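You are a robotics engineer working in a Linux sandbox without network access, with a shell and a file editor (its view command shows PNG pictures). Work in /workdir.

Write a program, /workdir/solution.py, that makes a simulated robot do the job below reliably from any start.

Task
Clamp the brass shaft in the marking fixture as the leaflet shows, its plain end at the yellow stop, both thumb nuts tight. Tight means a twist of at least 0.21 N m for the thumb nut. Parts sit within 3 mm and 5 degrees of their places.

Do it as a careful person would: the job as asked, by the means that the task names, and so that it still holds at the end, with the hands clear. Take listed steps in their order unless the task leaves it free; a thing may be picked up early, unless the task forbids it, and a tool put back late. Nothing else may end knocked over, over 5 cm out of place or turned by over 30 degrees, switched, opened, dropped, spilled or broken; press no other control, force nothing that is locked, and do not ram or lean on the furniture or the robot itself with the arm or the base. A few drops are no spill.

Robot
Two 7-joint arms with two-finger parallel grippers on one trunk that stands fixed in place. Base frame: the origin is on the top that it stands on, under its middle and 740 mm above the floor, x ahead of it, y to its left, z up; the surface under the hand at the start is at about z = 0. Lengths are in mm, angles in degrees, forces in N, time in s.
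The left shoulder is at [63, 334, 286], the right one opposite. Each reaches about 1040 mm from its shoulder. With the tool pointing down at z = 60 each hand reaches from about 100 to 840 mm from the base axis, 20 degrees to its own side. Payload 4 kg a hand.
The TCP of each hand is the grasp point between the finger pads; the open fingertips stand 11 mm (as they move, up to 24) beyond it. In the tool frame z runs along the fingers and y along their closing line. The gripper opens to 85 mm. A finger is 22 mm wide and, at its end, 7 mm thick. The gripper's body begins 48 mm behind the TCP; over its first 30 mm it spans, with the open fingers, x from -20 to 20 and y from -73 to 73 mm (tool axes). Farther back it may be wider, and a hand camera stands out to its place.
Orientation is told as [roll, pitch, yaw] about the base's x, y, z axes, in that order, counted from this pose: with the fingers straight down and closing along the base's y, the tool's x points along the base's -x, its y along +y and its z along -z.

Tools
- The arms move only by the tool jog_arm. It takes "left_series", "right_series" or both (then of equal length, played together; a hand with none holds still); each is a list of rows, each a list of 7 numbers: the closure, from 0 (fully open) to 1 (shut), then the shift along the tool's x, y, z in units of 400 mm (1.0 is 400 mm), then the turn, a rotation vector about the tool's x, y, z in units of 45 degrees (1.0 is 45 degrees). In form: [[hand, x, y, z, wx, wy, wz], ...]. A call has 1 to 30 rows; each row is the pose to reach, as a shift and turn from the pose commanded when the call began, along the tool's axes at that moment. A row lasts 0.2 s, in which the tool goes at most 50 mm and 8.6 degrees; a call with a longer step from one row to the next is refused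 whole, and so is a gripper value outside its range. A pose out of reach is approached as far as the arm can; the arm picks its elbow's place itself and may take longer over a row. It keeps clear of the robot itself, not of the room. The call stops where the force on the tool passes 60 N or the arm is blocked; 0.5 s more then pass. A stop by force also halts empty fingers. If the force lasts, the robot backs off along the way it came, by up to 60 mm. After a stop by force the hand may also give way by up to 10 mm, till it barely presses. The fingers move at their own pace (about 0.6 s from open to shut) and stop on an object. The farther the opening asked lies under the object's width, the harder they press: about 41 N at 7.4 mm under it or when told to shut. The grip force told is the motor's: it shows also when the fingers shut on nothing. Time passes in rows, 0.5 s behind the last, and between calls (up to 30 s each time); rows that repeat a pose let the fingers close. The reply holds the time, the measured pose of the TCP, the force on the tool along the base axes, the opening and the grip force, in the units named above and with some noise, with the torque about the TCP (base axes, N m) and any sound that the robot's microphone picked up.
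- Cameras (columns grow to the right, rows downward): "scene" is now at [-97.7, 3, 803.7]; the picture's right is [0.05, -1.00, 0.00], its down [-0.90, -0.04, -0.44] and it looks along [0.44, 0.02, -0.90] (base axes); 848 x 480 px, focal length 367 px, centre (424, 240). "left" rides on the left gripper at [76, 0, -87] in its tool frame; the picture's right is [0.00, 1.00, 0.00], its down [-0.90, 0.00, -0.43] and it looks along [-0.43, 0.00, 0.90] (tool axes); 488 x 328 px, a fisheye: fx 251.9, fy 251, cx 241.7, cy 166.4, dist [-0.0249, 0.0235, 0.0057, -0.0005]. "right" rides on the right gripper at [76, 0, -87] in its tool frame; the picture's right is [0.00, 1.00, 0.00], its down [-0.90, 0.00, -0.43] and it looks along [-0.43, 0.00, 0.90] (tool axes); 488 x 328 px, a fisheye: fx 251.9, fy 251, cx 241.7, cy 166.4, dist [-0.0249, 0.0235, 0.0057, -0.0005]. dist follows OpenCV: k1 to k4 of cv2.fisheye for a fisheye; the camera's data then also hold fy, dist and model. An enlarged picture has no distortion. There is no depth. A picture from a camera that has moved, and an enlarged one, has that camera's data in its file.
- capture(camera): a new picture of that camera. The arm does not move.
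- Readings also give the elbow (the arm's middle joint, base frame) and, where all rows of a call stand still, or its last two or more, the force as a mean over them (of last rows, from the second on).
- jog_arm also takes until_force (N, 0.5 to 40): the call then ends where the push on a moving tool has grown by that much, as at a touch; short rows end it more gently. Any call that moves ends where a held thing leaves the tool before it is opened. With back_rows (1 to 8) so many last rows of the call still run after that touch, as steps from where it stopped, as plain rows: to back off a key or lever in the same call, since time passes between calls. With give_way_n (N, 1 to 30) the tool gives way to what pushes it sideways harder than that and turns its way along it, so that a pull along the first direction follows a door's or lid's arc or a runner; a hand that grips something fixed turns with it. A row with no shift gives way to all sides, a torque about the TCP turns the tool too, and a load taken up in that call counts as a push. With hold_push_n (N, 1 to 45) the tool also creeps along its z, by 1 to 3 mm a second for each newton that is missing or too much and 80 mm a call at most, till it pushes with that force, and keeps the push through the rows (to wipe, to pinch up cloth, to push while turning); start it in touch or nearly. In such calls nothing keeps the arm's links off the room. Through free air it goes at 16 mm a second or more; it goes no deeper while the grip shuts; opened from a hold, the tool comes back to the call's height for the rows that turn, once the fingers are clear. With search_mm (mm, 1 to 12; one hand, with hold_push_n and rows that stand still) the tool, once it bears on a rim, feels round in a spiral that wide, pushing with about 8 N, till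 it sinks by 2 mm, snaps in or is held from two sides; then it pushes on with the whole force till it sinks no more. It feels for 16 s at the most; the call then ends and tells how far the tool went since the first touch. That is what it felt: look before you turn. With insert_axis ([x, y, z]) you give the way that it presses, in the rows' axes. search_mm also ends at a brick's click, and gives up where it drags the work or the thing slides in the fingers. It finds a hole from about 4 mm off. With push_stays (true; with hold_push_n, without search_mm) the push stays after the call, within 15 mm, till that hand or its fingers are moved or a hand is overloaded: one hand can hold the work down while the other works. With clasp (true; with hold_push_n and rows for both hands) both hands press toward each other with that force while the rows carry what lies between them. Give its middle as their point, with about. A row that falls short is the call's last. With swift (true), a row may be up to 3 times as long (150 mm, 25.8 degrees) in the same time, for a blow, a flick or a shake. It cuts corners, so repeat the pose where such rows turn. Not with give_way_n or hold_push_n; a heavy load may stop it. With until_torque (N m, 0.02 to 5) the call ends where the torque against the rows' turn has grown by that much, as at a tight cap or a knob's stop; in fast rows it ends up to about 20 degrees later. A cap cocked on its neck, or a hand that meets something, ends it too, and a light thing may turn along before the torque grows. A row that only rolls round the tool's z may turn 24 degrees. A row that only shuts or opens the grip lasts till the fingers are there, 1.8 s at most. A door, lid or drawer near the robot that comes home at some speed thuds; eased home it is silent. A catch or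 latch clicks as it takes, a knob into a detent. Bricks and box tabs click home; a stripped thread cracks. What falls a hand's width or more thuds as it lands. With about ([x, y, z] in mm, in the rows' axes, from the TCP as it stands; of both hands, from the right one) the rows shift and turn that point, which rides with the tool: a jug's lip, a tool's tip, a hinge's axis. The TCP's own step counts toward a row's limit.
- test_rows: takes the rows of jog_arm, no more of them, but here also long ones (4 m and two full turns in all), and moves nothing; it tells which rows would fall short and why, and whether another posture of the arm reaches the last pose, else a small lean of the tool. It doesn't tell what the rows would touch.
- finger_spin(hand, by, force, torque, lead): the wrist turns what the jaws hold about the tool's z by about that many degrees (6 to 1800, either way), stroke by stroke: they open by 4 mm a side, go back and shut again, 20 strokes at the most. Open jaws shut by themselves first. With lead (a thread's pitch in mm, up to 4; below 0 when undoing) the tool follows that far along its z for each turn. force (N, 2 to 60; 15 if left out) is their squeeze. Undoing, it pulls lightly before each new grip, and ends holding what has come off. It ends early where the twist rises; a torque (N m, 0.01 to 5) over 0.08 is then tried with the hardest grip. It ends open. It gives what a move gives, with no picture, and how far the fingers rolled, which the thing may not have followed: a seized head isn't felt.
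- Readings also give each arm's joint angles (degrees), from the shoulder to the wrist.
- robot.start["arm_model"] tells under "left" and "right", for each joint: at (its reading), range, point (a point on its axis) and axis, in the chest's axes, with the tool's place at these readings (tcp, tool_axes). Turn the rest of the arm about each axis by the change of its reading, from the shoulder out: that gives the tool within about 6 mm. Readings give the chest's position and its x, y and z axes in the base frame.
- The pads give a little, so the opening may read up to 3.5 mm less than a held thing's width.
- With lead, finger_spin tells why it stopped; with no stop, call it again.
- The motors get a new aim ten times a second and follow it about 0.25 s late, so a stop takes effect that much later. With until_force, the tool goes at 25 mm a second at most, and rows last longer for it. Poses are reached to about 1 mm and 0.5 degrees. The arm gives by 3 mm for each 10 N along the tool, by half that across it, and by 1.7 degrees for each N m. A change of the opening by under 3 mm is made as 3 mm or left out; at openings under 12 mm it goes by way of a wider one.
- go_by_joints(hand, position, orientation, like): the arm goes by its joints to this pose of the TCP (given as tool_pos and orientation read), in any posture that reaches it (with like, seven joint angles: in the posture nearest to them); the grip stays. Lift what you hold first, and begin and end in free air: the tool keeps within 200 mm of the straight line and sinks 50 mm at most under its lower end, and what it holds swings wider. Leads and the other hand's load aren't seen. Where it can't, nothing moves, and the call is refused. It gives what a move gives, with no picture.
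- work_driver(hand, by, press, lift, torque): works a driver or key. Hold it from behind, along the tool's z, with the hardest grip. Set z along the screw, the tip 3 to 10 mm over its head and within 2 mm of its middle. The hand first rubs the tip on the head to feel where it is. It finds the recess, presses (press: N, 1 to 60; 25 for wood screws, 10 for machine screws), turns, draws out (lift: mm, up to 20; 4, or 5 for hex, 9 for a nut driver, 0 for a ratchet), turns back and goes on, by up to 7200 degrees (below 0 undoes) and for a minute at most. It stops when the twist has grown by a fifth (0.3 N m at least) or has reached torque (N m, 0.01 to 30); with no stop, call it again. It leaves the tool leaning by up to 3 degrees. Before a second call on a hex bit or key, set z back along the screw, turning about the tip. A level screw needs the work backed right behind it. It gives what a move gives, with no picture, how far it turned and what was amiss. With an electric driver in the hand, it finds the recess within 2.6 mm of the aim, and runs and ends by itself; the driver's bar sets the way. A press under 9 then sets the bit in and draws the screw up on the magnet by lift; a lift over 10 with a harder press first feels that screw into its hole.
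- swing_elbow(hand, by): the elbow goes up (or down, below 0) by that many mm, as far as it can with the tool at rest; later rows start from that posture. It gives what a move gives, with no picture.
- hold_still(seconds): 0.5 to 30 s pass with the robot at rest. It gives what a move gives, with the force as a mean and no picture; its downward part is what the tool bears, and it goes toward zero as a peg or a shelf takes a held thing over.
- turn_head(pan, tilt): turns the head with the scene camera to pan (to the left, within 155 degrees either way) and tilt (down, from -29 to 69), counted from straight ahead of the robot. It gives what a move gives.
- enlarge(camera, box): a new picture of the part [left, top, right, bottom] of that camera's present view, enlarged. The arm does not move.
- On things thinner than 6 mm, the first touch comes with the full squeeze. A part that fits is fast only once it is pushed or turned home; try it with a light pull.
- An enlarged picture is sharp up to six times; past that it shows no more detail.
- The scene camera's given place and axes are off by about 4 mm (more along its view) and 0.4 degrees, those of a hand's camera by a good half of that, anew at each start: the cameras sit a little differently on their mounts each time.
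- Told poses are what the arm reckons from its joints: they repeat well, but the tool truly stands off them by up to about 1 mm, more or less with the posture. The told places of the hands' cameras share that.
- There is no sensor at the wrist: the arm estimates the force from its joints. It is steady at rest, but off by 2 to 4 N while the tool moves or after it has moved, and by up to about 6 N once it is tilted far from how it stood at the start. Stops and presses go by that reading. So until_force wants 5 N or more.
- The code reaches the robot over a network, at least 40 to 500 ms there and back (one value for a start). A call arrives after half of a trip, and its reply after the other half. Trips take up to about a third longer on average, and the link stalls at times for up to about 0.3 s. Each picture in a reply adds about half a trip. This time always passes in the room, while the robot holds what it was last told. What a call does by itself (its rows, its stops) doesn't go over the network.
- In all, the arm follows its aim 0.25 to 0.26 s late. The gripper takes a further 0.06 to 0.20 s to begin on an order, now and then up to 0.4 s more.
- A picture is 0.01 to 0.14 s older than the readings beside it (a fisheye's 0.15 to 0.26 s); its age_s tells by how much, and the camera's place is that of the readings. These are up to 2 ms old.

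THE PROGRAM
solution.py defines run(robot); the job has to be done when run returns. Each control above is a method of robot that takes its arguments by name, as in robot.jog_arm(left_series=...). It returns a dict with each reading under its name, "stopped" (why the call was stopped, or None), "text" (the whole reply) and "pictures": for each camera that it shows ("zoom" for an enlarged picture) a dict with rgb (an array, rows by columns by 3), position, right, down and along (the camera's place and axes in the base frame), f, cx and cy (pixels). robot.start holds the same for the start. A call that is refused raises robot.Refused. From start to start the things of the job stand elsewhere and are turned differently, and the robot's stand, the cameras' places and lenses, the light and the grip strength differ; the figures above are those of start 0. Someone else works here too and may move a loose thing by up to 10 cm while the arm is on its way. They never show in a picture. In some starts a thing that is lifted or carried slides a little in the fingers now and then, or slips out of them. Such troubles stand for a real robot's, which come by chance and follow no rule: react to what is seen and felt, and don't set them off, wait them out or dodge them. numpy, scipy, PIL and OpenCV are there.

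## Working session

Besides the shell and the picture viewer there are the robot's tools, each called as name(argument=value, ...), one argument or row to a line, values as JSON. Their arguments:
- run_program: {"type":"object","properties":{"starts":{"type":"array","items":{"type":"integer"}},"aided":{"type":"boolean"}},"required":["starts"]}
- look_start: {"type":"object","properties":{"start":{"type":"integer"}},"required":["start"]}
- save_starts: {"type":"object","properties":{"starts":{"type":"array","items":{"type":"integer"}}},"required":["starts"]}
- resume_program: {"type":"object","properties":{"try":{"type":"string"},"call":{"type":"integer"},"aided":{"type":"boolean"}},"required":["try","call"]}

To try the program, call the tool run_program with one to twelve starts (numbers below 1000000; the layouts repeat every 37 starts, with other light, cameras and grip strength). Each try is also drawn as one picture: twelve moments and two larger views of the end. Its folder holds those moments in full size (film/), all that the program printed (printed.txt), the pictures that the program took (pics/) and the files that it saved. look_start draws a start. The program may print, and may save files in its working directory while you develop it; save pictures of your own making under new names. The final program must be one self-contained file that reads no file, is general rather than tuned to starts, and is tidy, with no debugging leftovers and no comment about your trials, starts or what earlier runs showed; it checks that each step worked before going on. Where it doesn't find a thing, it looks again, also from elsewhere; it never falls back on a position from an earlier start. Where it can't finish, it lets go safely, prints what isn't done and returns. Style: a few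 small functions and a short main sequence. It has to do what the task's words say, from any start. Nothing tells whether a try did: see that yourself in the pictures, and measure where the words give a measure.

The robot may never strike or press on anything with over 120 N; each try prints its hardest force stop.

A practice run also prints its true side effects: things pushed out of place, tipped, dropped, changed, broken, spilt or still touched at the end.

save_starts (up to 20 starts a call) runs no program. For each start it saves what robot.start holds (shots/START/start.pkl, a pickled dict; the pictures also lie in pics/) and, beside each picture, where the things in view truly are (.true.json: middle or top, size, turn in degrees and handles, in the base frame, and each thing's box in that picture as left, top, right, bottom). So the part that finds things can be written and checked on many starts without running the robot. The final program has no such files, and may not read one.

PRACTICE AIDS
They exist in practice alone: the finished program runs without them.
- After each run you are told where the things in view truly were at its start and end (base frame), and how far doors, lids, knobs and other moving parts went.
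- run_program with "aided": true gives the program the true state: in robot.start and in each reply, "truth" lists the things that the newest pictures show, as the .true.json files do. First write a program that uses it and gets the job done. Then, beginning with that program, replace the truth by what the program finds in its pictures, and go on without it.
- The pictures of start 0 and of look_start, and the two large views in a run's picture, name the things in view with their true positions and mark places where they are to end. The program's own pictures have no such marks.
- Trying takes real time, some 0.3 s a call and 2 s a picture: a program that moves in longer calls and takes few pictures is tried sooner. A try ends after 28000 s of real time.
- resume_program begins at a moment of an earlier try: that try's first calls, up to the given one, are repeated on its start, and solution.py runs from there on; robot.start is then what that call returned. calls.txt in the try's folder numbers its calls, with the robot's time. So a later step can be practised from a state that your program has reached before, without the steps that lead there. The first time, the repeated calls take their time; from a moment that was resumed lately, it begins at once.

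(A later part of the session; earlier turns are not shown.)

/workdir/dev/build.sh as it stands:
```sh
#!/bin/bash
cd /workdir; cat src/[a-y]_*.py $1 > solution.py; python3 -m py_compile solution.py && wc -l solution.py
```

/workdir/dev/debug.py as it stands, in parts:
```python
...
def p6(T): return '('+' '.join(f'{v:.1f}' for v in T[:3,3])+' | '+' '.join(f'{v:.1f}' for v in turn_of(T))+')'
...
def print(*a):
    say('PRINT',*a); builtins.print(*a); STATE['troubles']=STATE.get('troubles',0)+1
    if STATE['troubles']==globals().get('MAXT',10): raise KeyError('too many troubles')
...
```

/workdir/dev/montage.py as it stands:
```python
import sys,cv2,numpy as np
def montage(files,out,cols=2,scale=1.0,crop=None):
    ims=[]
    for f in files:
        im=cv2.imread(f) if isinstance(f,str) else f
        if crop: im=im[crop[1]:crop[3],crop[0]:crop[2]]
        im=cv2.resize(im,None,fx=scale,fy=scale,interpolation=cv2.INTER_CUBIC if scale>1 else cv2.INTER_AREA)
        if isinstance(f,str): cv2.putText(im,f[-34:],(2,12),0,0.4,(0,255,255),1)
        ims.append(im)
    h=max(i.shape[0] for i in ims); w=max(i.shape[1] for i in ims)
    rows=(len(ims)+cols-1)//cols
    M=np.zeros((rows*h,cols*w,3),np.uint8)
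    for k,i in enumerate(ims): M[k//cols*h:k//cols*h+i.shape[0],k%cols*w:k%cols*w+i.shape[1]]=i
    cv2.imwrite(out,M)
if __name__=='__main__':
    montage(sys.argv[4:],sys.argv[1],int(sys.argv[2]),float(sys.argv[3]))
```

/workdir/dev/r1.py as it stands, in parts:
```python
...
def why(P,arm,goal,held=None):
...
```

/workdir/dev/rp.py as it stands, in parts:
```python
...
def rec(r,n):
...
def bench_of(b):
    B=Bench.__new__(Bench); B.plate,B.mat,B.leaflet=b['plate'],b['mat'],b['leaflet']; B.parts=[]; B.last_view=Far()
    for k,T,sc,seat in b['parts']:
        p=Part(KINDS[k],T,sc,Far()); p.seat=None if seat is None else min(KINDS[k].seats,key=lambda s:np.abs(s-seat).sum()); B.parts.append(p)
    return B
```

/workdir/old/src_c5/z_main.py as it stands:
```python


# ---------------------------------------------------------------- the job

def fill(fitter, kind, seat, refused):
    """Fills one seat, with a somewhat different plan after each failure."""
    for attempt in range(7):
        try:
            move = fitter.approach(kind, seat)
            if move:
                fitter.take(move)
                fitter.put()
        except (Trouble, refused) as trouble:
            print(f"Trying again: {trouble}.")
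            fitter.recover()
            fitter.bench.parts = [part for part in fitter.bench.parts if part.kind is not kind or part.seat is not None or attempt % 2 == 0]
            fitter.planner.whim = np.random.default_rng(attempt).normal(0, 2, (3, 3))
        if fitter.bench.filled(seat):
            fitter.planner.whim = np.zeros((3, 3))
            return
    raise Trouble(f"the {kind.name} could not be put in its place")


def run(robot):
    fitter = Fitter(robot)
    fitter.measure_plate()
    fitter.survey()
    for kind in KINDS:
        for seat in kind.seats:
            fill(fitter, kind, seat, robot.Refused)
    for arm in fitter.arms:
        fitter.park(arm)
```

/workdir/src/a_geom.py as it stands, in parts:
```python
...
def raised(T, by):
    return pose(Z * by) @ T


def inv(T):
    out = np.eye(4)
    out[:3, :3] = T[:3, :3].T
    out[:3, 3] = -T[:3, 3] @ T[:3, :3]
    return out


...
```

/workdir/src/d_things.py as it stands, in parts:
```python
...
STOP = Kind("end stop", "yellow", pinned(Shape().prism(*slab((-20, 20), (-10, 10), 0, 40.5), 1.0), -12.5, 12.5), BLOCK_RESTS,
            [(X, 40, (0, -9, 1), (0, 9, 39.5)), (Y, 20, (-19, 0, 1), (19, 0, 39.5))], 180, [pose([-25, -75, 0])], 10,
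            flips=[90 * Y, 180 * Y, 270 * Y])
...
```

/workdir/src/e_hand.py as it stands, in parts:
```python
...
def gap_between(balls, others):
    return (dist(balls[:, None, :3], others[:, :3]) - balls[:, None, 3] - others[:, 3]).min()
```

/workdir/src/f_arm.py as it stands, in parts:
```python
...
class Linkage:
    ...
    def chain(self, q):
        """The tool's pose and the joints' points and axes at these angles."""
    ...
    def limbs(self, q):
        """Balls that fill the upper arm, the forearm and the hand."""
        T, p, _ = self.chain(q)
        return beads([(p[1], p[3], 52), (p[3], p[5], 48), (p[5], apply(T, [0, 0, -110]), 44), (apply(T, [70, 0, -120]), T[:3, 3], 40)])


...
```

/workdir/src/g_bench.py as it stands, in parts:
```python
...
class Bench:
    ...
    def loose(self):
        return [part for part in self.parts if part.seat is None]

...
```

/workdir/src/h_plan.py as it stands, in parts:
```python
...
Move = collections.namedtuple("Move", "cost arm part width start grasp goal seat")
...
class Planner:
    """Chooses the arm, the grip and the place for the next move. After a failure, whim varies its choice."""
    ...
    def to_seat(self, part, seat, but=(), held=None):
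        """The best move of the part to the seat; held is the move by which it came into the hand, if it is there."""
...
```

run_program(
  starts=[5,25,4,16,23,30],
  aided=true,
)

```text
start 5: the program ran to its end; ended at 813 s after 523 calls; force stops 0; side effects: clamp strap is still touched; picture: runs/028_start5/film.png
truly, at the start (base frame, mm): end stop middle [204.0, 79.0, 26.0], turned 146.0 degrees; turned brass shaft middle [275.0, -313.0, 23.0], turned -90.0 degrees; vee block middle [140.0, 37.0, 21.0], turned 52.0 degrees; heel post middle [160.0, 139.0, 9.0], turned 93.0 degrees; clamp strap middle [108.0, -487.0, 8.0], turned 4.0 degrees; thick washer middle [207.0, -255.0, 9.0], turned -88.0 degrees; vee block middle [356.0, 40.0, 21.0], turned 167.0 degrees; heel post middle [347.0, 336.0, 27.0], turned -135.0 degrees; clamp strap middle [383.0, -358.0, 8.0], turned 158.0 degrees; thick washer middle [222.0, -331.0, 9.0], turned -100.0 degrees; thumb nut middle [141.0, -344.0, 8.0], turned 31.0 degrees; thumb nut middle [213.0, -441.0, 8.0], turned -16.0 degrees; leaflet middle [510.0, -63.0, 133.0], turned -85.0 degrees
truly, at the end (base frame, mm): end stop middle [230.0, -131.0, 33.0], turned 90.0 degrees; turned brass shaft middle [230.0, -48.0, 49.0], turned -90.0 degrees; vee block middle [230.0, -105.0, 28.0], turned 90.0 degrees; heel post middle [293.0, -5.0, 34.0], turned -100.0 degrees; clamp strap middle [108.0, -487.0, 53.0], turned 4.0 degrees; thick washer middle [207.0, -255.0, 9.0], turned -88.0 degrees; vee block middle [230.0, -5.0, 28.0], turned -90.0 degrees; heel post middle [292.0, -105.0, 34.0], turned -150.0 degrees; clamp strap middle [261.0, -106.0, 68.0], turned -90.0 degrees; thick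 washer middle [222.0, -331.0, 9.0], turned -100.0 degrees; thumb nut middle [141.0, -344.0, 8.0], turned 31.0 degrees; thumb nut middle [213.0, -441.0, 8.0], turned -16.0 degrees
Trying again: the right arm found no clear path.
Trying again: the left arm found no clear path.
Trying again: the left arm found no clear path.
Trying again: the left arm found no clear path.
Trying again: the left arm found no clear path.
Trying again: the left arm found no clear path.
Trying again: the left arm found no clear path.
Trying again: no way was found to bring the strap to its place.
Trying again: no way was found to bring the strap to its place.
Trying again: the right arm found no clear path.
CRASH {trouble}.")
    ~~~~~^^^^^^^^^^^^^^^^^^^^^^^^^^^^^
  File "solution.py", line 1674, in print
    if STATE['troubles']==globals().get('MAXT',10): raise KeyError('too many troubles')
                                                    ^^^^^^^^^^^^^^^^^^^^^^^^^^^^^^^^^^^
KeyError: 'too many troubles'

start 25: the program ran to its end; ended at 1575 s after 882 calls; force stops 0; side effects: none; picture: runs/028_start25/film.png
truly, at the start (base frame, mm): end stop middle [213.0, 21.0, 10.0], turned 86.0 degrees; turned brass shaft middle [325.0, -463.0, 23.0], turned -90.0 degrees; vee block middle [197.0, 169.0, 21.0], turned 79.0 degrees; heel post middle [428.0, -38.0, 27.0], turned 158.0 degrees; clamp strap middle [125.0, -438.0, 8.0], turned -125.0 degrees; thick washer middle [277.0, -384.0, 9.0], turned -78.0 degrees; vee block middle [414.0, -357.0, 21.0], turned -38.0 degrees; heel post middle [293.0, -280.0, 34.0], turned 174.0 degrees; clamp strap middle [419.0, -465.0, 8.0], turned 57.0 degrees; thick washer middle [272.0, -458.0, 9.0], turned -95.0 degrees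; thumb nut middle [159.0, -403.0, 8.0], turned 87.0 degrees; thumb nut middle [180.0, -571.0, 8.0], turned -37.0 degrees; leaflet middle [598.0, -309.0, 133.0], turned -92.0 degrees
truly, at the end (base frame, mm): end stop middle [280.0, -281.0, 33.0], turned 90.0 degrees; turned brass shaft middle [280.0, -197.0, 49.0], turned -90.0 degrees; vee block middle [280.0, -255.0, 28.0], turned 90.0 degrees; heel post middle [343.0, -255.0, 34.0], turned -172.0 degrees; clamp strap middle [312.0, -155.0, 68.0], turned -90.0 degrees; thick washer middle [309.0, -255.0, 78.0], turned -81.0 degrees; vee block middle [280.0, -155.0, 28.0], turned 90.0 degrees; heel post middle [342.0, -155.0, 34.0], turned -40.0 degrees; clamp strap middle [312.0, -255.0, 68.0], turned -90.0 degrees; thick washer middle [310.0, -155.0, 78.0], turned 30.0 degrees; thumb nut middle [208.0, -427.0, 8.0], turned 45.0 degrees; thumb nut middle [309.0, -255.0, 88.0], turned -71.0 degrees; leaflet middle [598.0, -309.0, 133.0], turned -92.0 degrees
Trying again: the left arm found no clear path.
Trying again: the right arm did not arrive (stopped in row 12 (right hand): the held thing left the tool; the commanded pose is now the measured one).
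Trying again: the heel post could not be made out.
Trying again: the heel post could not be made out.
Trying again: the right arm did not arrive (stopped in row 4 (right hand): the held thing left the tool; the commanded pose is now the measured one).
Trying again: the left arm found no clear path.
Trying again: the right arm did not arrive (stopped in row 4 (right hand): the held thing left the tool; the commanded pose is now the measured one).
Trying again: the fingers did not close squarely on the thumb nut.
Trying again: the fingers did not close squarely on the thumb nut.
Trying again: the right arm did not arrive (stopped in row 4 (right hand): the held thing left the tool; the commanded pose is now the measured one).
CRASH {trouble}.")
    ~~~~~^^^^^^^^^^^^^^^^^^^^^^^^^^^^^
  File "solution.py", line 1674, in print
    if STATE['troubles']==globals().get('MAXT',10): raise KeyError('too many troubles')
                                                    ^^^^^^^^^^^^^^^^^^^^^^^^^^^^^^^^^^^
KeyError: 'too many troubles'

start 4: the program ran to its end; ended at 320 s after 632 calls; force stops 0; side effects: none; picture: runs/028_start4/film.png
truly, at the start (base frame, mm): end stop middle [112.0, 98.0, 26.0], turned -21.0 degrees; turned brass shaft middle [275.0, -413.0, 23.0], turned -90.0 degrees; vee block middle [230.0, 150.0, 26.0], turned -90.0 degrees; heel post middle [146.0, -26.0, 27.0], turned -113.0 degrees; clamp strap middle [378.0, -292.0, 8.0], turned 151.0 degrees; thick washer middle [230.0, -324.0, 9.0], turned -86.0 degrees; vee block middle [383.0, 152.0, 21.0], turned -29.0 degrees; heel post middle [136.0, -128.0, 27.0], turned 167.0 degrees; clamp strap middle [311.0, -575.0, 8.0], turned -111.0 degrees; thick washer middle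 [227.0, -418.0, 9.0], turned -104.0 degrees; thumb nut middle [121.0, -432.0, 8.0], turned 118.0 degrees; thumb nut middle [122.0, -488.0, 8.0], turned 126.0 degrees; leaflet middle [522.0, -53.0, 133.0], turned -90.0 degrees
truly, at the end (base frame, mm): end stop middle [230.0, -230.0, 33.0], turned -90.0 degrees; turned brass shaft middle [275.0, -413.0, 23.0], turned -90.0 degrees; vee block middle [230.0, -105.0, 28.0], turned 90.0 degrees; heel post middle [146.0, -26.0, 27.0], turned -113.0 degrees; clamp strap middle [378.0, -292.0, 8.0], turned 151.0 degrees; thick washer middle [230.0, -324.0, 9.0], turned -86.0 degrees; vee block middle [230.0, -205.0, 28.0], turned -90.0 degrees; heel post middle [136.0, -128.0, 27.0], turned 167.0 degrees; clamp strap middle [311.0, -575.0, 8.0], turned -111.0 degrees; thick washer middle [227.0, -418.0, 9.0], turned -104.0 degrees; thumb nut middle [121.0, -432.0, 8.0], turned 118.0 degrees; thumb nut middle [122.0, -488.0, 8.0], turned 126.0 degrees; leaflet middle [522.0, -53.0, 133.0], turned -90.0 degrees
Trying again: the left arm found no clear path.
Trying again: the left arm found no clear path.
Trying again: the left arm found no clear path.
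Trying again: the left arm found no clear path.
Trying again: the left arm found no clear path.
Trying again: the left arm found no clear path.
Trying again: the left arm found no clear path.
Trying again: the left arm found no clear path.
Trying again: the left arm found no clear path.
Trying again: the left arm found no clear path.
CRASH {trouble}.")
    ~~~~~^^^^^^^^^^^^^^^^^^^^^^^^^^^^^
  File "solution.py", line 1674, in print
    if STATE['troubles']==globals().get('MAXT',10): raise KeyError('too many troubles')
                                                    ^^^^^^^^^^^^^^^^^^^^^^^^^^^^^^^^^^^
KeyError: 'too many troubles'

start 16: the program ran to its end; ended at 198 s after 95 calls; force stops 0; side effects: none; picture: runs/028_start16/film.png
truly, at the start (base frame, mm): end stop middle [76.0, 248.0, 26.0], turned -171.0 degrees; turned brass shaft middle [225.0, -263.0, 23.0], turned -90.0 degrees; vee block middle [296.0, 114.0, 21.0], turned -161.0 degrees; heel post middle [366.0, 347.0, 27.0], turned 100.0 degrees; clamp strap middle [-12.0, -219.0, 8.0], turned 37.0 degrees; thick washer middle [180.0, -182.0, 9.0], turned -92.0 degrees; vee block middle [94.0, -100.0, 21.0], turned -32.0 degrees; heel post middle [299.0, 14.0, 9.0], turned 91.0 degrees; clamp strap middle [335.0, -168.0, 8.0], turned -128.0 degrees; thick washer middle [154.0, -264.0, 9.0], turned -90.0 degrees; thumb nut middle [15.0, -196.0, 8.0], turned -18.0 degrees; thumb nut middle [115.0, -434.0, 8.0], turned 121.0 degrees; leaflet middle [496.0, -28.0, 133.0], turned -91.0 degrees
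truly, at the end (base frame, mm): end stop middle [76.0, 249.0, 26.0], turned -171.0 degrees; turned brass shaft middle [225.0, -263.0, 23.0], turned -90.0 degrees; vee block middle [296.0, 114.0, 21.0], turned -161.0 degrees; heel post middle [366.0, 347.0, 27.0], turned 100.0 degrees; clamp strap middle [-12.0, -219.0, 8.0], turned 37.0 degrees; thick washer middle [180.0, -182.0, 9.0], turned -92.0 degrees; vee block middle [94.0, -100.0, 21.0], turned -32.0 degrees; heel post middle [299.0, 14.0, 9.0], turned 91.0 degrees; clamp strap middle [335.0, -168.0, 8.0], turned -128.0 degrees; thick washer middle [154.0, -264.0, 9.0], turned -90.0 degrees; thumb nut middle [15.0, -196.0, 8.0], turned -18.0 degrees; thumb nut middle [115.0, -434.0, 8.0], turned 121.0 degrees
Trying again: the right arm found no clear path.
Trying again: the right arm found no clear path.
Trying again: the right arm found no clear path.
Trying again: the right arm found no clear path.
Trying again: the right arm found no clear path.
Trying again: the right arm found no clear path.
Trying again: the right arm found no clear path.
Trying again: the right arm found no clear path.
Trying again: the right arm found no clear path.
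Trying again: the right arm found no clear path.
CRASH {trouble}.")
    ~~~~~^^^^^^^^^^^^^^^^^^^^^^^^^^^^^
  File "solution.py", line 1674, in print
    if STATE['troubles']==globals().get('MAXT',10): raise KeyError('too many troubles')
                                                    ^^^^^^^^^^^^^^^^^^^^^^^^^^^^^^^^^^^
KeyError: 'too many troubles'

start 23: the program ran to its end; ended at 1168 s after 907 calls; force stops 0; side effects: none; picture: runs/028_start23/film.png
truly, at the start (base frame, mm): end stop middle [206.0, 5.0, 10.0], turned -146.0 degrees; turned brass shaft middle [355.0, -502.0, 18.0], turned 79.0 degrees; vee block middle [444.0, -94.0, 21.0], turned -157.0 degrees; heel post middle [113.0, -116.0, 27.0], turned -176.0 degrees; clamp strap middle [430.0, -258.0, 8.0], turned -20.0 degrees; thick washer middle [302.0, -386.0, 9.0], turned -84.0 degrees; vee block middle [444.0, -176.0, 21.0], turned 0.0 degrees; heel post middle [325.0, -314.0, 31.0], turned -4.0 degrees; clamp strap middle [435.0, -562.0, 8.0], turned 18.0 degrees; thick washer middle [304.0, -472.0, 9.0], turned -89.0 degrees; thumb nut middle [178.0, -483.0, 8.0], turned 149.0 degrees; thumb nut middle [294.0, -590.0, 8.0], turned 21.0 degrees; leaflet middle [598.0, -204.0, 133.0], turned -94.0 degrees
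truly, at the end (base frame, mm): end stop middle [280.0, -281.0, 33.0], turned -90.0 degrees; turned brass shaft middle [280.0, -198.0, 49.0], turned -90.0 degrees; vee block middle [280.0, -155.0, 28.0], turned -90.0 degrees; heel post middle [343.0, -255.0, 34.0], turned 150.0 degrees; clamp strap middle [311.0, -256.0, 68.0], turned -90.0 degrees; thick washer middle [302.0, -386.0, 9.0], turned -84.0 degrees; vee block middle [280.0, -255.0, 28.0], turned -90.0 degrees; heel post middle [343.0, -155.0, 34.0], turned -3.0 degrees; clamp strap middle [312.0, -155.0, 68.0], turned -90.0 degrees; thick washer middle [304.0, -472.0, 9.0], turned -89.0 degrees; thumb nut middle [178.0, -483.0, 8.0], turned 149.0 degrees; thumb nut middle [294.0, -590.0, 8.0], turned 21.0 degrees; leaflet middle [598.0, -204.0, 133.0], turned -94.0 degrees
Trying again: the right arm found no clear path.
Trying again: the right arm found no clear path.
Trying again: the right arm found no clear path.
Trying again: the right arm found no clear path.
Trying again: the right arm found no clear path.
Trying again: the right arm found no clear path.
Trying again: the right arm found no clear path.
Trying again: the right arm found no clear path.
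Trying again: the right arm found no clear path.
Trying again: the right arm found no clear path.
CRASH {trouble}.")
    ~~~~~^^^^^^^^^^^^^^^^^^^^^^^^^^^^^
  File "solution.py", line 1674, in print
    if STATE['troubles']==globals().get('MAXT',10): raise KeyError('too many troubles')
                                                    ^^^^^^^^^^^^^^^^^^^^^^^^^^^^^^^^^^^
KeyError: 'too many troubles'

start 30: the program ran to its end; ended at 797 s after 693 calls; force stops 0; side effects: none; picture: runs/028_start30/film.png
truly, at the start (base frame, mm): end stop middle [379.0, 184.0, 26.0], turned 145.0 degrees; turned brass shaft middle [380.0, -190.0, 15.0], turned 179.0 degrees; vee block middle [138.0, 346.0, 21.0], turned 31.0 degrees; heel post middle [397.0, 7.0, 27.0], turned 125.0 degrees; clamp strap middle [54.0, -222.0, 8.0], turned -167.0 degrees; thick washer middle [230.0, -134.0, 9.0], turned -63.0 degrees; vee block middle [63.0, 96.0, 21.0], turned -18.0 degrees; heel post middle [256.0, -89.0, 12.0], turned -138.0 degrees; clamp strap middle [459.0, -258.0, 8.0], turned 84.0 degrees; thick washer middle [274.0, -240.0, 9.0], turned -88.0 degrees; thumb nut middle [333.0, -253.0, 8.0], turned 145.0 degrees; thumb nut middle [273.0, -320.0, 14.0], turned -130.0 degrees; leaflet middle [547.0, 94.0, 133.0], turned -95.0 degrees
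truly, at the end (base frame, mm): end stop middle [230.0, -31.0, 33.0], turned 90.0 degrees; turned brass shaft middle [230.0, 52.0, 49.0], turned -90.0 degrees; vee block middle [230.0, 95.0, 28.0], turned 90.0 degrees; heel post middle [293.0, -5.0, 34.0], turned 87.0 degrees; clamp strap middle [54.0, -222.0, 8.0], turned -167.0 degrees; thick washer middle [230.0, -134.0, 9.0], turned -63.0 degrees; vee block middle [230.0, -5.0, 28.0], turned 90.0 degrees; heel post middle [293.0, 95.0, 34.0], turned 93.0 degrees; clamp strap middle [262.0, -4.0, 68.0], turned -90.0 degrees; thick washer middle [274.0, -240.0, 9.0], turned -88.0 degrees; thumb nut middle [333.0, -253.0, 8.0], turned 145.0 degrees; thumb nut middle [273.0, -320.0, 14.0], turned -130.0 degrees; leaflet middle [547.0, 94.0, 133.0], turned -95.0 degrees
Trying again: the right arm found no clear path.
Trying again: the right arm found no clear path.
Trying again: the left arm found no clear path.
Trying again: the right arm found no clear path.
Trying again: the right arm found no clear path.
Trying again: no way was found to bring the strap to its place.
Trying again: no way was found to bring the strap to its place.
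Trying again: the right arm found no clear path.
Trying again: the right arm found no clear path.
Trying again: the right arm found no clear path.
CRASH {trouble}.")
    ~~~~~^^^^^^^^^^^^^^^^^^^^^^^^^^^^^
  File "solution.py", line 1674, in print
    if STATE['troubles']==globals().get('MAXT',10): raise KeyError('too many troubles')
                                                    ^^^^^^^^^^^^^^^^^^^^^^^^^^^^^^^^^^^
KeyError: 'too many troubles'
```

```bash
cd /workdir; grep -h TEST runs/028_*/log.txt | sed -E 's/.*\(row [0-9]+: //; s/short by.*degrees;/;/; s/; it does.*//' | sort | uniq -c | sort -rn | head -20; grep -h -m6 TEST runs/028_start4/log.txt | cut -c1-250;  grep -h -m4 TEST runs/028_start23/log.txt | cut -c1-250; dev/lg 028_start16 'FILL' 16 200; grep -h 'end real' runs/028*/log.txt
```

```text
   1042 joint 6, 7 at its end (1 is at the shoulder); ; another posture of the arm reaches the last pose)
     80 the arm would meet the robot's body; ; another posture of the arm reaches the last pose)
     24 the arm would meet the robot's body; ; no clear posture reaches the last pose from here)
     12 the arm would meet the other arm; ; no clear posture reaches the last pose from here)
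     12 joint 6 at its end (1 is at the shoulder); ; another posture of the arm reaches the last pose)
      7 the arm would meet the other arm; ; another posture of the arm reaches the last pose)
      5 joint 4 at its end (1 is at the shoulder); ; another posture of the arm reaches the last pose)
      2 joint 7 at its end (1 is at the shoulder); ; another posture of the arm reaches the last pose)
      2 joint 4, 7 at its end (1 is at the shoulder); ; another posture of the arm reaches the last pose)
      1 joint 4, 6 at its end (1 is at the shoulder); ; another posture of the arm reaches the last pose)
[218s c138] TEST left hand would fall short: row 14, 15, 16, 17, 18, 19 (row 14: joint 6, 7 at its end (1 is at the shoulder); short by 18.0 mm and 127.0 degrees; another posture of the arm reaches the last pose)
[218s c139] TEST left hand would fall short: row 14, 15, 16, 17, 18, 19 (row 14: joint 6, 7 at its end (1 is at the shoulder); short by 18.0 mm and 129.0 degrees; another posture of the arm reaches the last pose)
[218s c140] TEST left hand would fall short: row 15, 16, 17, 18, 19, 20 (row 15: joint 6, 7 at its end (1 is at the shoulder); short by 17.0 mm and 130.0 degrees; another posture of the arm reaches the last pose)
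[218s c141] TEST left hand would fall short: row 16, 17, 18, 19, 20, 21 (row 16: joint 6, 7 at its end (1 is at the shoulder); short by 18.0 mm and 132.0 degrees; another posture of the arm reaches the last pose)
[218s c142] TEST left hand would fall short: row 15, 16, 17, 18, 19, 20 (row 15: joint 6, 7 at its end (1 is at the shoulder); short by 17.0 mm and 123.0 degrees; another posture of the arm reaches the last pose)
[218s c143] TEST left hand would fall short: row 16, 17, 18, 19, 20, 21 (row 16: joint 6, 7 at its end (1 is at the shoulder); short by 17.0 mm and 124.0 degrees; another posture of the arm reaches the last pose)
[626s c334] TEST right hand would fall short: row 14, 15 (row 14: joint 6, 7 at its end (1 is at the shoulder); short by 3.0 mm and 30.0 degrees; another posture of the arm reaches the last pose)
[626s c335] TEST right hand would fall short: row 15, 16, 17 (row 15: joint 6, 7 at its end (1 is at the shoulder); short by 4.0 mm and 31.0 degrees; another posture of the arm reaches the last pose)
[626s c336] TEST right hand would fall short: row 16, 17, 18 (row 16: joint 6, 7 at its end (1 is at the shoulder); short by 2.0 mm and 30.0 degrees; another posture of the arm reaches the last pose)
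[626s c337] TEST right hand would fall short: row 16, 17, 18, 19 (row 16: joint 6, 7 at its end (1 is at the shoulder); short by 3.0 mm and 42.0 degrees; another posture of the arm reaches the last pose)
c40 FILL end stop
c40 plan stop(73.6 248.7 26.3 T0 s0.97) ASIDE left w20 c5.2 L38/38 TRUE[ 2.4 -0.7 -0.3]T0
c46 v004_spot stop(77.9 248.7 26.2 T0 s0.87)
c46 plan stop(77.9 248.7 26.2 T0 s0.87) seat right w20 c9.4 L23/23 TRUE[-1.9 -0.7 -0.2]T0
c55 v005_spot stop(75.7 247.5 26.2 T0 s0.88)
c55 plan stop(75.7 247.5 26.2 T0 s0.88) seat right w20 c8.2 L22/23 TRUE[ 0.3 0.5 -0.2]T0
c58 v006_spot stop(75.9 247.5 26.0 T0 s0.87)
c58 plan stop(75.9 247.5 26.0 T0 s0.87) seat right w20 c8.2 L22/23 TRUE[ 0.1 0.5 -0. ]T0
c64 touch left 0.7 moved [-0.2 0.4 -4.5] dF [-0.2 -0.7 -0.7]
c65 grip 36 -> 12 w 20.1 moved [0. 0.1 0.2] dF [-0.5 0.1 -0.4]
c68 v007_hold slip (-0.4 0.2 0.3 | -0.2 0 0.2) a0.75 w20.1 stop(75.9 247.8 70.4 T0 s0.87) seat right w20 c2.4 L23/23 TRUE[ 0.1 0.2 -0.4]T1
c68 took w 20.1
c68 PRINT Trying again: the right arm found no clear path.
c73 touch left 62.1 moved [ 0.4 -0.2 -45.4] dF [-1.1 0.8 2.8]
c76 PRINT Trying again: the right arm found no clear path.
c79 PRINT Trying again: the right arm found no clear path.
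c82 PRINT Trying again: the right arm found no clear path.
[198s c95] end real 316 cpu 74 MB 875
[1148s c907] end real 2679 cpu 260 MB 906
[1575s c882] end real 2508 cpu 397 MB 902
[790s c693] end real 1817 cpu 227 MB 912
[311s c632] end real 1830 cpu 107 MB 925
[805s c523] end real 1548 cpu 214 MB 871
```

```bash
cd /workdir; dev/py - <<'E'
from r1 import *
D,arms,v=rec('028_start16',7); B=bench_of(D['before']); P=Planner(B,arms); arm=arms[1]; arm.opening=12
part=[p for p in B.loose() if p.kind is STOP][0]; part.T=D['T']
held=Move(0,arm,part,20,None,inv(part.T)@arm.T,None,STOP.seats[0])
m=P.to_seat(part,STOP.seats[0],held=held); goal=raised(m.goal@m.grasp,44); print(p6(arm.T),p6(goal),m.cost,arms[0].q)
why(P,arm,goal,m)
print(arm.chain(arm.q)[1].round(), gap_between(arm.limbs(arm.q),arms[0].parked))
E
grep -E 'c(4[0-9]|5[0-5])\]' runs/028_start16/log.txt | cut -c1-250
```

```text
(75.6 250.1 116.7 | -125.1 105.4 24.8) (175.5 -79.2 124.6 | -176.3 -0.2 35.1) 2.4410045263258366 [-67.3  -8.1  -0.6 109.7  -0.3  78.3   0.8]
[ 464.   86.  117.    5.  -22. -166.] [342.  47. 125.  17.  15. -47.] [  84.7   35.7   -1.2  100.1  -12.1   22.8 -155.4] (array([ 41.4,  23.7,  -6.8, 122.6, -18.2,  50.4, -34.1]), np.float64(4.094629182866313))
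0 0 gap -19.3 6 13 [176.  79. 121.] track True  []
0 210 gap 7.8 0 13 [ 76. 250. 210.] track True  [(0, -7, 20)]
0 330 gap 10.3 0 13 [ 76. 250. 330.] track True  [(0, -20, 20)]
1 0 gap -28.4 3 21 [ 75. 251. 117.] track True  [(3, -9, 20), (4, -35, 20), (5, -5, 20)]
1 210 gap -28.4 3 21 [ 75. 251. 210.] track True  [(0, -7, 20), (1, -8, 20), (2, -8, 20), (3, -19, 20)]
1 330 gap 10.3 0 21 [ 76. 250. 330.] track True  [(0, -20, 20), (1, -21, 20), (2, -21, 20), (3, -26, 20)]
2 0 gap -20.0 5 23 [ 84.  50. 117.] track True  []
2 210 gap 0.9 5 23 [ 84.  50. 210.] track True  [(0, -7, 20)]
2 330 gap 10.3 0 23 [ 76. 250. 330.] track True  [(0, -20, 20)]
3 0 gap -26.0 5 25 [ 79.  57. 117.] track True  []
3 210 gap -3.5 7 25 [ 80. -21. 210.] track True  [(0, -7, 20)]
3 330 gap 10.3 0 25 [ 76. 250. 330.] track True  [(0, -20, 20)]
[[  60. -330.  158.]
 [  65. -330.  286.]
 [  83. -209.  457.]
 [  88.  -86.  628.]
 [  91.   60.  478.]
 [  95.  133.  402.]
 [  84.  196.  248.]] 11.448510750233496
[79s c40] v003_spot nut(115.2 -434.2 8.5 T0 s0.74) lack []
[79s c40] surveyed; leaflet (401.2 -24.2 0.0 | 0.0 0.0 -1.5) []
[79s c40] FILL end stop
[79s c40] plan stop(73.6 248.7 26.3 T0 s0.97) ASIDE left w20 c5.2 L38/38 TRUE[ 2.4 -0.7 -0.3]T0
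[96s c46] v004_spot stop(77.9 248.7 26.2 T0 s0.87) lack []
[96s c46] plan stop(77.9 248.7 26.2 T0 s0.87) seat right w20 c9.4 L23/23 TRUE[-1.9 -0.7 -0.2]T0
[123s c55] v005_spot stop(75.7 247.5 26.2 T0 s0.88) lack []
[123s c55] plan stop(75.7 247.5 26.2 T0 s0.88) seat right w20 c8.2 L22/23 TRUE[ 0.3  0.5 -0.2]T0
```

View /workdir/runs/028_start16/film.png

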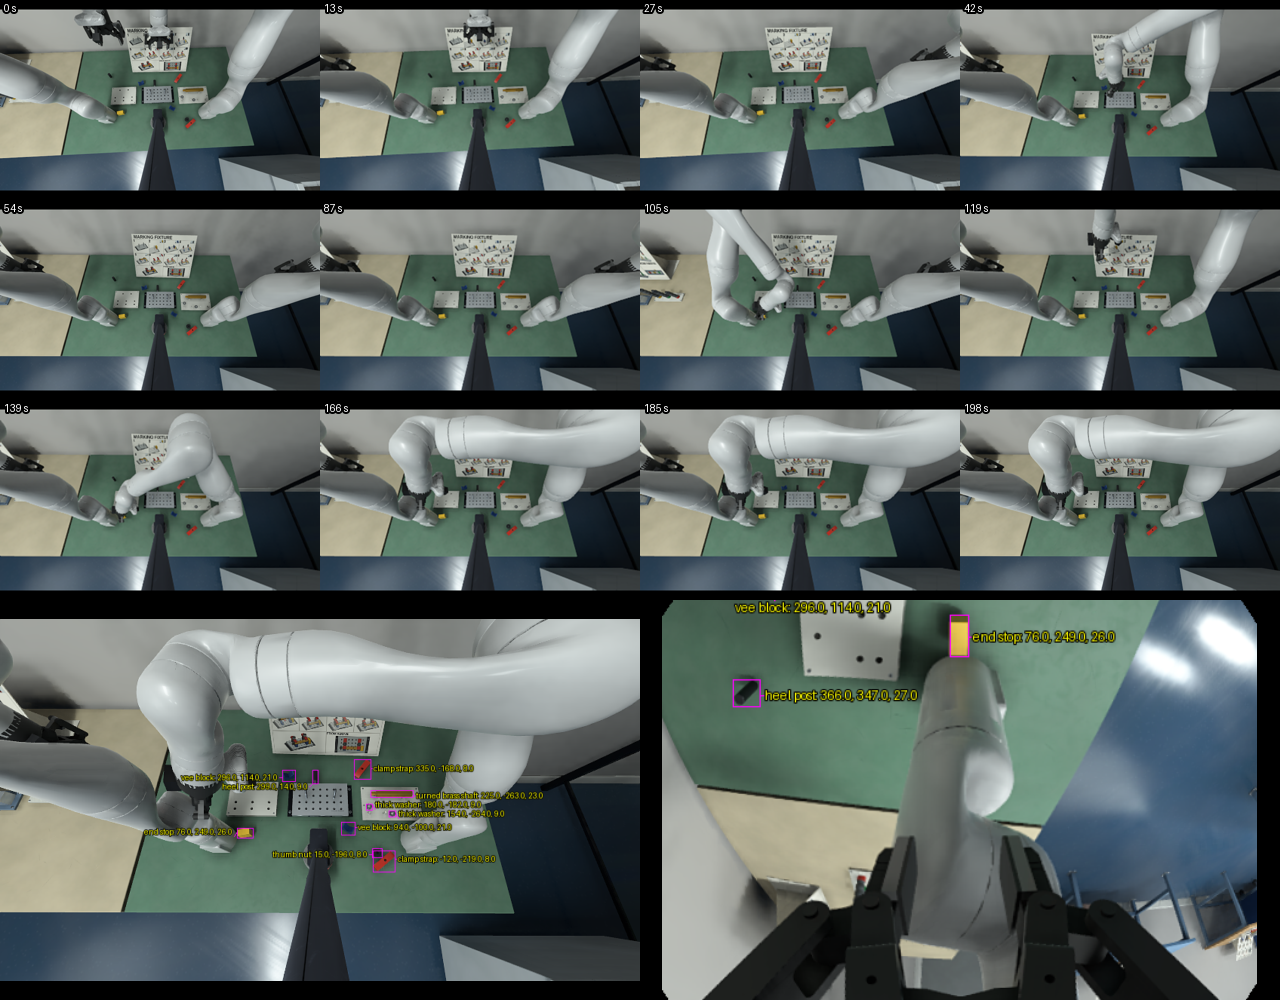

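```bash
cd /workdir; F() { grep -v -E ' settle | TEST ' | sed -E 's/plate \(0.0 0.0 0.0 \| 0.0 0.0 0.0\) //; s/ lack \[\]//; s/^\[([0-9]+)s c([0-9]+)\]/c\2/; s/-0\.0/0/g; s/ 0\.0/ 0/g; s/  +/ /g' | cut -c1-${1:-200}; }; grep -B16 -A1 -m2 'could not be made out' runs/028_start25/log.txt | F; echo; grep -B7 -m2 'squarely' runs/028_start25/log.txt | F
```

```text
c348 plan post(428.4 -37.5 27.6 T0 s0.95) seat right w18 c1.3 L0/0 TRUE[-0.4 -0.5 -0.6]T0
c350 touch left -0.1 moved [ 0.1 0.1 -5.7] dF [ 0.6 -0.6 0.6]
c351 grip 34 -> 10 w 17.7 moved [ 0. 0. -0.1] dF [0.4 0.2 0.1]
c354 v056_hold slip (0.6 0 -1.3 | 0.3 0.1 0.1) a1.02 w17.7 post(428.4 -37.8 74.3 T0 s0.95) seat right w18 c1.7 L0/0 TRUE[-0.4 0.8 -2.3]T1
c354 took w 17.7
c358 v057_hold slip (0.0 -0.2 0.3 | 0.1 0.1 0) a0.97 w17.7 plate (2.3 -0.5 0.3 | 0 0 0.3) post(341.7 -254.6 79.2 T0 s0.95) seat right w18 c0.7 L0/0 TRUE[-0.7 -0.4 -2.2]T0
c361 v058_hold slip (-0.1 -0.1 -0.2 | 0 0.1 0) a0.99 w17.7 plate (0.1 0.1 0.3 | 0 0 0) post(343.3 -255.0 50.2 T0 s0.95) seat right w18 c0.7 L0/0 TRUE[-1.3 -0. -2.2]T0
c362 touch left 1.7 moved [ 0.2 -0.2 -14.5] dF [ 0.3 -0.7 3.4]
c366 v059_spot post(344.0 -255.1 36.0 T0 s0.87)
c366 confirm post(344.4 -255.2 36.0 T0 s0.85) loose (-0.7 -0.2 0 | 0 0 -150.7) TRUE[-1.4 0.2 -2. ]T0
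c366 FILL heel post
c366 plan post(340.5 -152.1 27.8 T175 s0.74) ASIDE right w18 c1.3 L28/60 TRUE[ 2.5 -102.9 6.2]T0
c371 v060_spot 
c371 plan post(340.5 -152.1 27.8 T175 s0.74) ASIDE right w18 c0.3 L28/60 TRUE[ 2.5 -102.9 6.2]T0
c371 PRINT Trying again: the heel post could not be made out.
c373 plan post(340.5 -152.1 27.8 T175 s0.64) ASIDE right w18 c2.2 L43/53 TRUE[ 2.5 -102.9 6.2]T0
c378 v061_spot 
c378 plan post(340.5 -152.1 27.8 T175 s0.64) ASIDE right w18 c1.9 L43/53 TRUE[ 2.5 -102.9 6.2]T0
c378 PRINT Trying again: the heel post could not be made out.
c383 go_by_joints stopped: None | [163.5, 558.4, 330.2] [161.1, -558.1, 329.3]

c812 plan nut(220.9 -423.1 15.0 T180 s0.77) ASIDE right w27 c0.5 L45/45 TRUE[-9.9 -0.9 -7. ]T180
c816 v136_spot nut(227.7 -422.9 15.0 T180 s0.90)
c816 plan nut(227.7 -422.9 15.0 T180 s0.90) ASIDE right w27 c0.7 L45/45 TRUE[-16.7 -1.1 -7. ]T180
c821 v137_spot nut(227.5 -426.3 15.0 T180 s0.85)
c821 plan nut(227.5 -426.3 15.0 T180 s0.85) ASIDE right w27 c0.5 L45/45 TRUE[-16.5 2.3 -7. ]T180
c824 touch left -0.2 moved [ 0.4 -0.1 -6.7] dF [ 0.6 0.6 -1.4]
c826 PRINT Trying again: the fingers did not close squarely on the thumb nut.
c829 plan nut(227.5 -426.3 15.0 T180 s0.85) ASIDE right w27 c1.7 L52/38 TRUE[-16.5 2.3 -7. ]T180
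c832 v138_spot nut(221.9 -425.7 15.0 T180 s0.78)
c832 plan nut(221.9 -425.7 15.0 T180 s0.78) ASIDE right w27 c1.7 L52/38 TRUE[-10.9 1.7 -7. ]T180
c835 v139_spot nut(232.6 -428.2 15.0 T180 s0.82)
c835 plan nut(232.6 -428.2 15.0 T180 s0.82) ASIDE right w27 c1.5 L52/38 TRUE[-21.6 4.2 -7. ]T180
c839 touch left -0.1 moved [ 0.8 0.1 -5.8] dF [ 0.7 -0.3 0.4]
c841 PRINT Trying again: the fingers did not close squarely on the thumb nut.
```

```bash
cd /workdir; dev/py dev/montage.py /tmp/a.png 4 0.7 runs/028_start25/v059*.jpg runs/028_start25/v060*.jpg runs/028_start25/v13[4-9]*.jpg; grep -E 'v05[0-9]|v13[2-5]' runs/028_start25/log.txt | grep spot | cut -c1-250
```

```text
[578s c334] v053_spot block(278.8 -154.5 28.9 T0 s0.83) lack []
[609s c345] v054_spot post(428.3 -37.4 27.4 T0 s0.90) lack []
[618s c348] v055_spot post(428.4 -37.5 27.6 T0 s0.95) lack []
[642s c366] v059_spot post(344.0 -255.1 36.0 T0 s0.87) lack []
[1460s c801] v132_spot  lack []
[1462s c803] v133_spot  lack []
[1468s c807] v134_spot nut(218.7 -425.2 15.0 T180 s0.87) lack []
[1476s c812] v135_spot nut(220.9 -423.1 15.0 T180 s0.77) lack []
```

View /tmp/a.png

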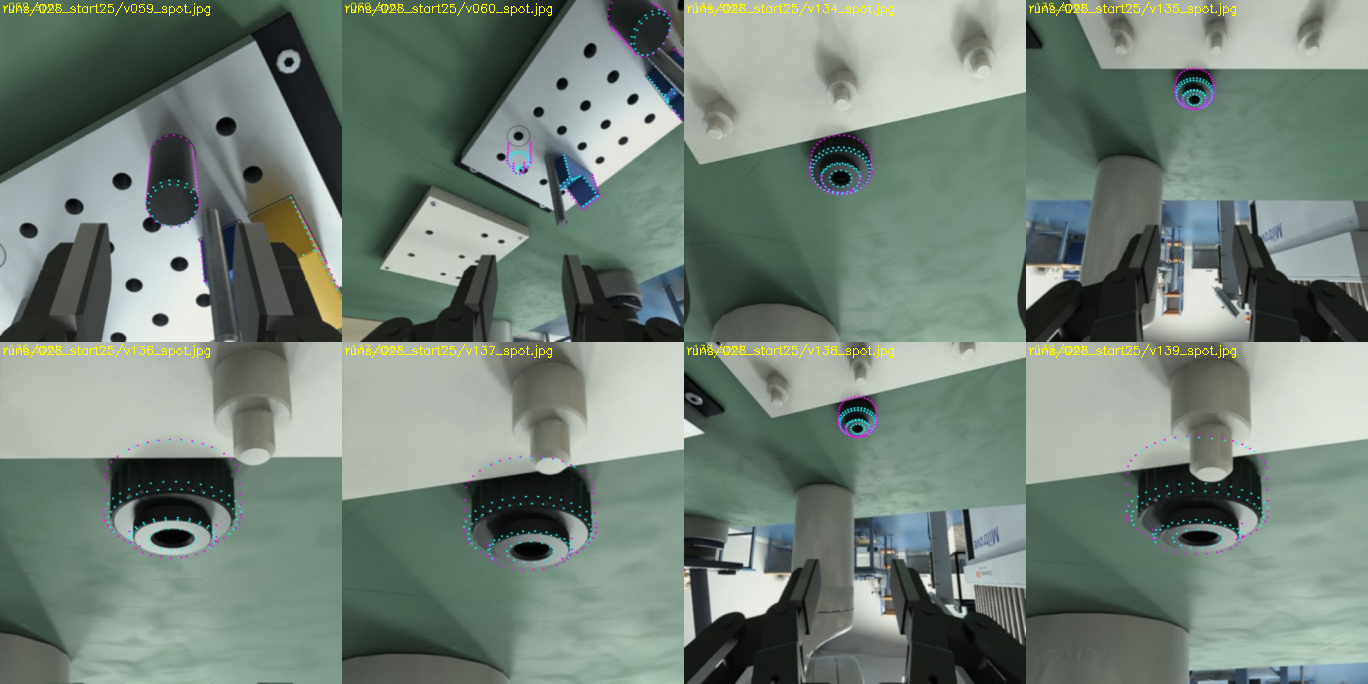

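run_program(
  starts=[0],
  aided=true,
)

```text
start 0: the program ran to its end; ended at 59 s after 18 calls; force stops 0; side effects: none; picture: runs/029_start0/film.png
truly, at the start (base frame, mm): end stop middle [171.0, 252.0, 26.0], turned -96.0 degrees; turned brass shaft middle [422.0, -191.0, 13.0], turned -11.0 degrees; vee block middle [440.0, 423.0, 21.0], turned -107.0 degrees; heel post middle [401.0, 84.0, 27.0], turned 159.0 degrees; clamp strap middle [172.0, -291.0, 8.0], turned 52.0 degrees; thick washer middle [308.0, -83.0, 9.0], turned -80.0 degrees; vee block middle [127.0, 182.0, 21.0], turned -139.0 degrees; heel post middle [459.0, 216.0, 27.0], turned 153.0 degrees; clamp strap middle [434.0, 17.0, 8.0], turned -33.0 degrees; thick washer middle [265.0, -119.0, 9.0], turned -88.0 degrees; thumb nut middle [317.0, -190.0, 14.0], turned 104.0 degrees; thumb nut middle [304.0, -300.0, 8.0], turned -134.0 degrees; leaflet middle [601.0, 118.0, 133.0], turned -93.0 degrees
truly, at the end (base frame, mm): end stop middle [171.0, 252.0, 26.0], turned -96.0 degrees; turned brass shaft middle [422.0, -191.0, 13.0], turned -11.0 degrees; vee block middle [440.0, 423.0, 21.0], turned -107.0 degrees; heel post middle [401.0, 84.0, 27.0], turned 159.0 degrees; clamp strap middle [172.0, -291.0, 8.0], turned 52.0 degrees; thick washer middle [308.0, -83.0, 9.0], turned -80.0 degrees; vee block middle [127.0, 182.0, 21.0], turned -139.0 degrees; heel post middle [459.0, 216.0, 27.0], turned 153.0 degrees; clamp strap middle [434.0, 17.0, 8.0], turned -33.0 degrees; thick washer middle [265.0, -119.0, 9.0], turned -88.0 degrees; thumb nut middle [317.0, -190.0, 14.0], turned 104.0 degrees; thumb nut middle [304.0, -300.0, 8.0], turned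 -134.0 degrees; leaflet middle [601.0, 118.0, 133.0], turned -93.0 degrees
12 True 1.0 None 0.04 [   6.8   12.6    8.7   88.2   -1.7   79.7 -138. ]
43 True 0.4 None 0.04 [ -8.5  25.2 -57.8  86.7  -1.1  82.7 122.8]
48 True 0.5 None 0.02 [  -4.8   10.2   18.8   94.    12.2   85.7 -148.4]
38 True 0.4 None 0.04 [  7.4  21.8 -46.4  86.6  10.4  56.5  47. ]
['VmHWM:\t  103808 kB\n', 'VmRSS:\t  103808 kB\n']
```

```bash
cd /workdir; dev/build.sh "src/z_main.py dev/debug.py"
```

```text
1707 solution.py
```

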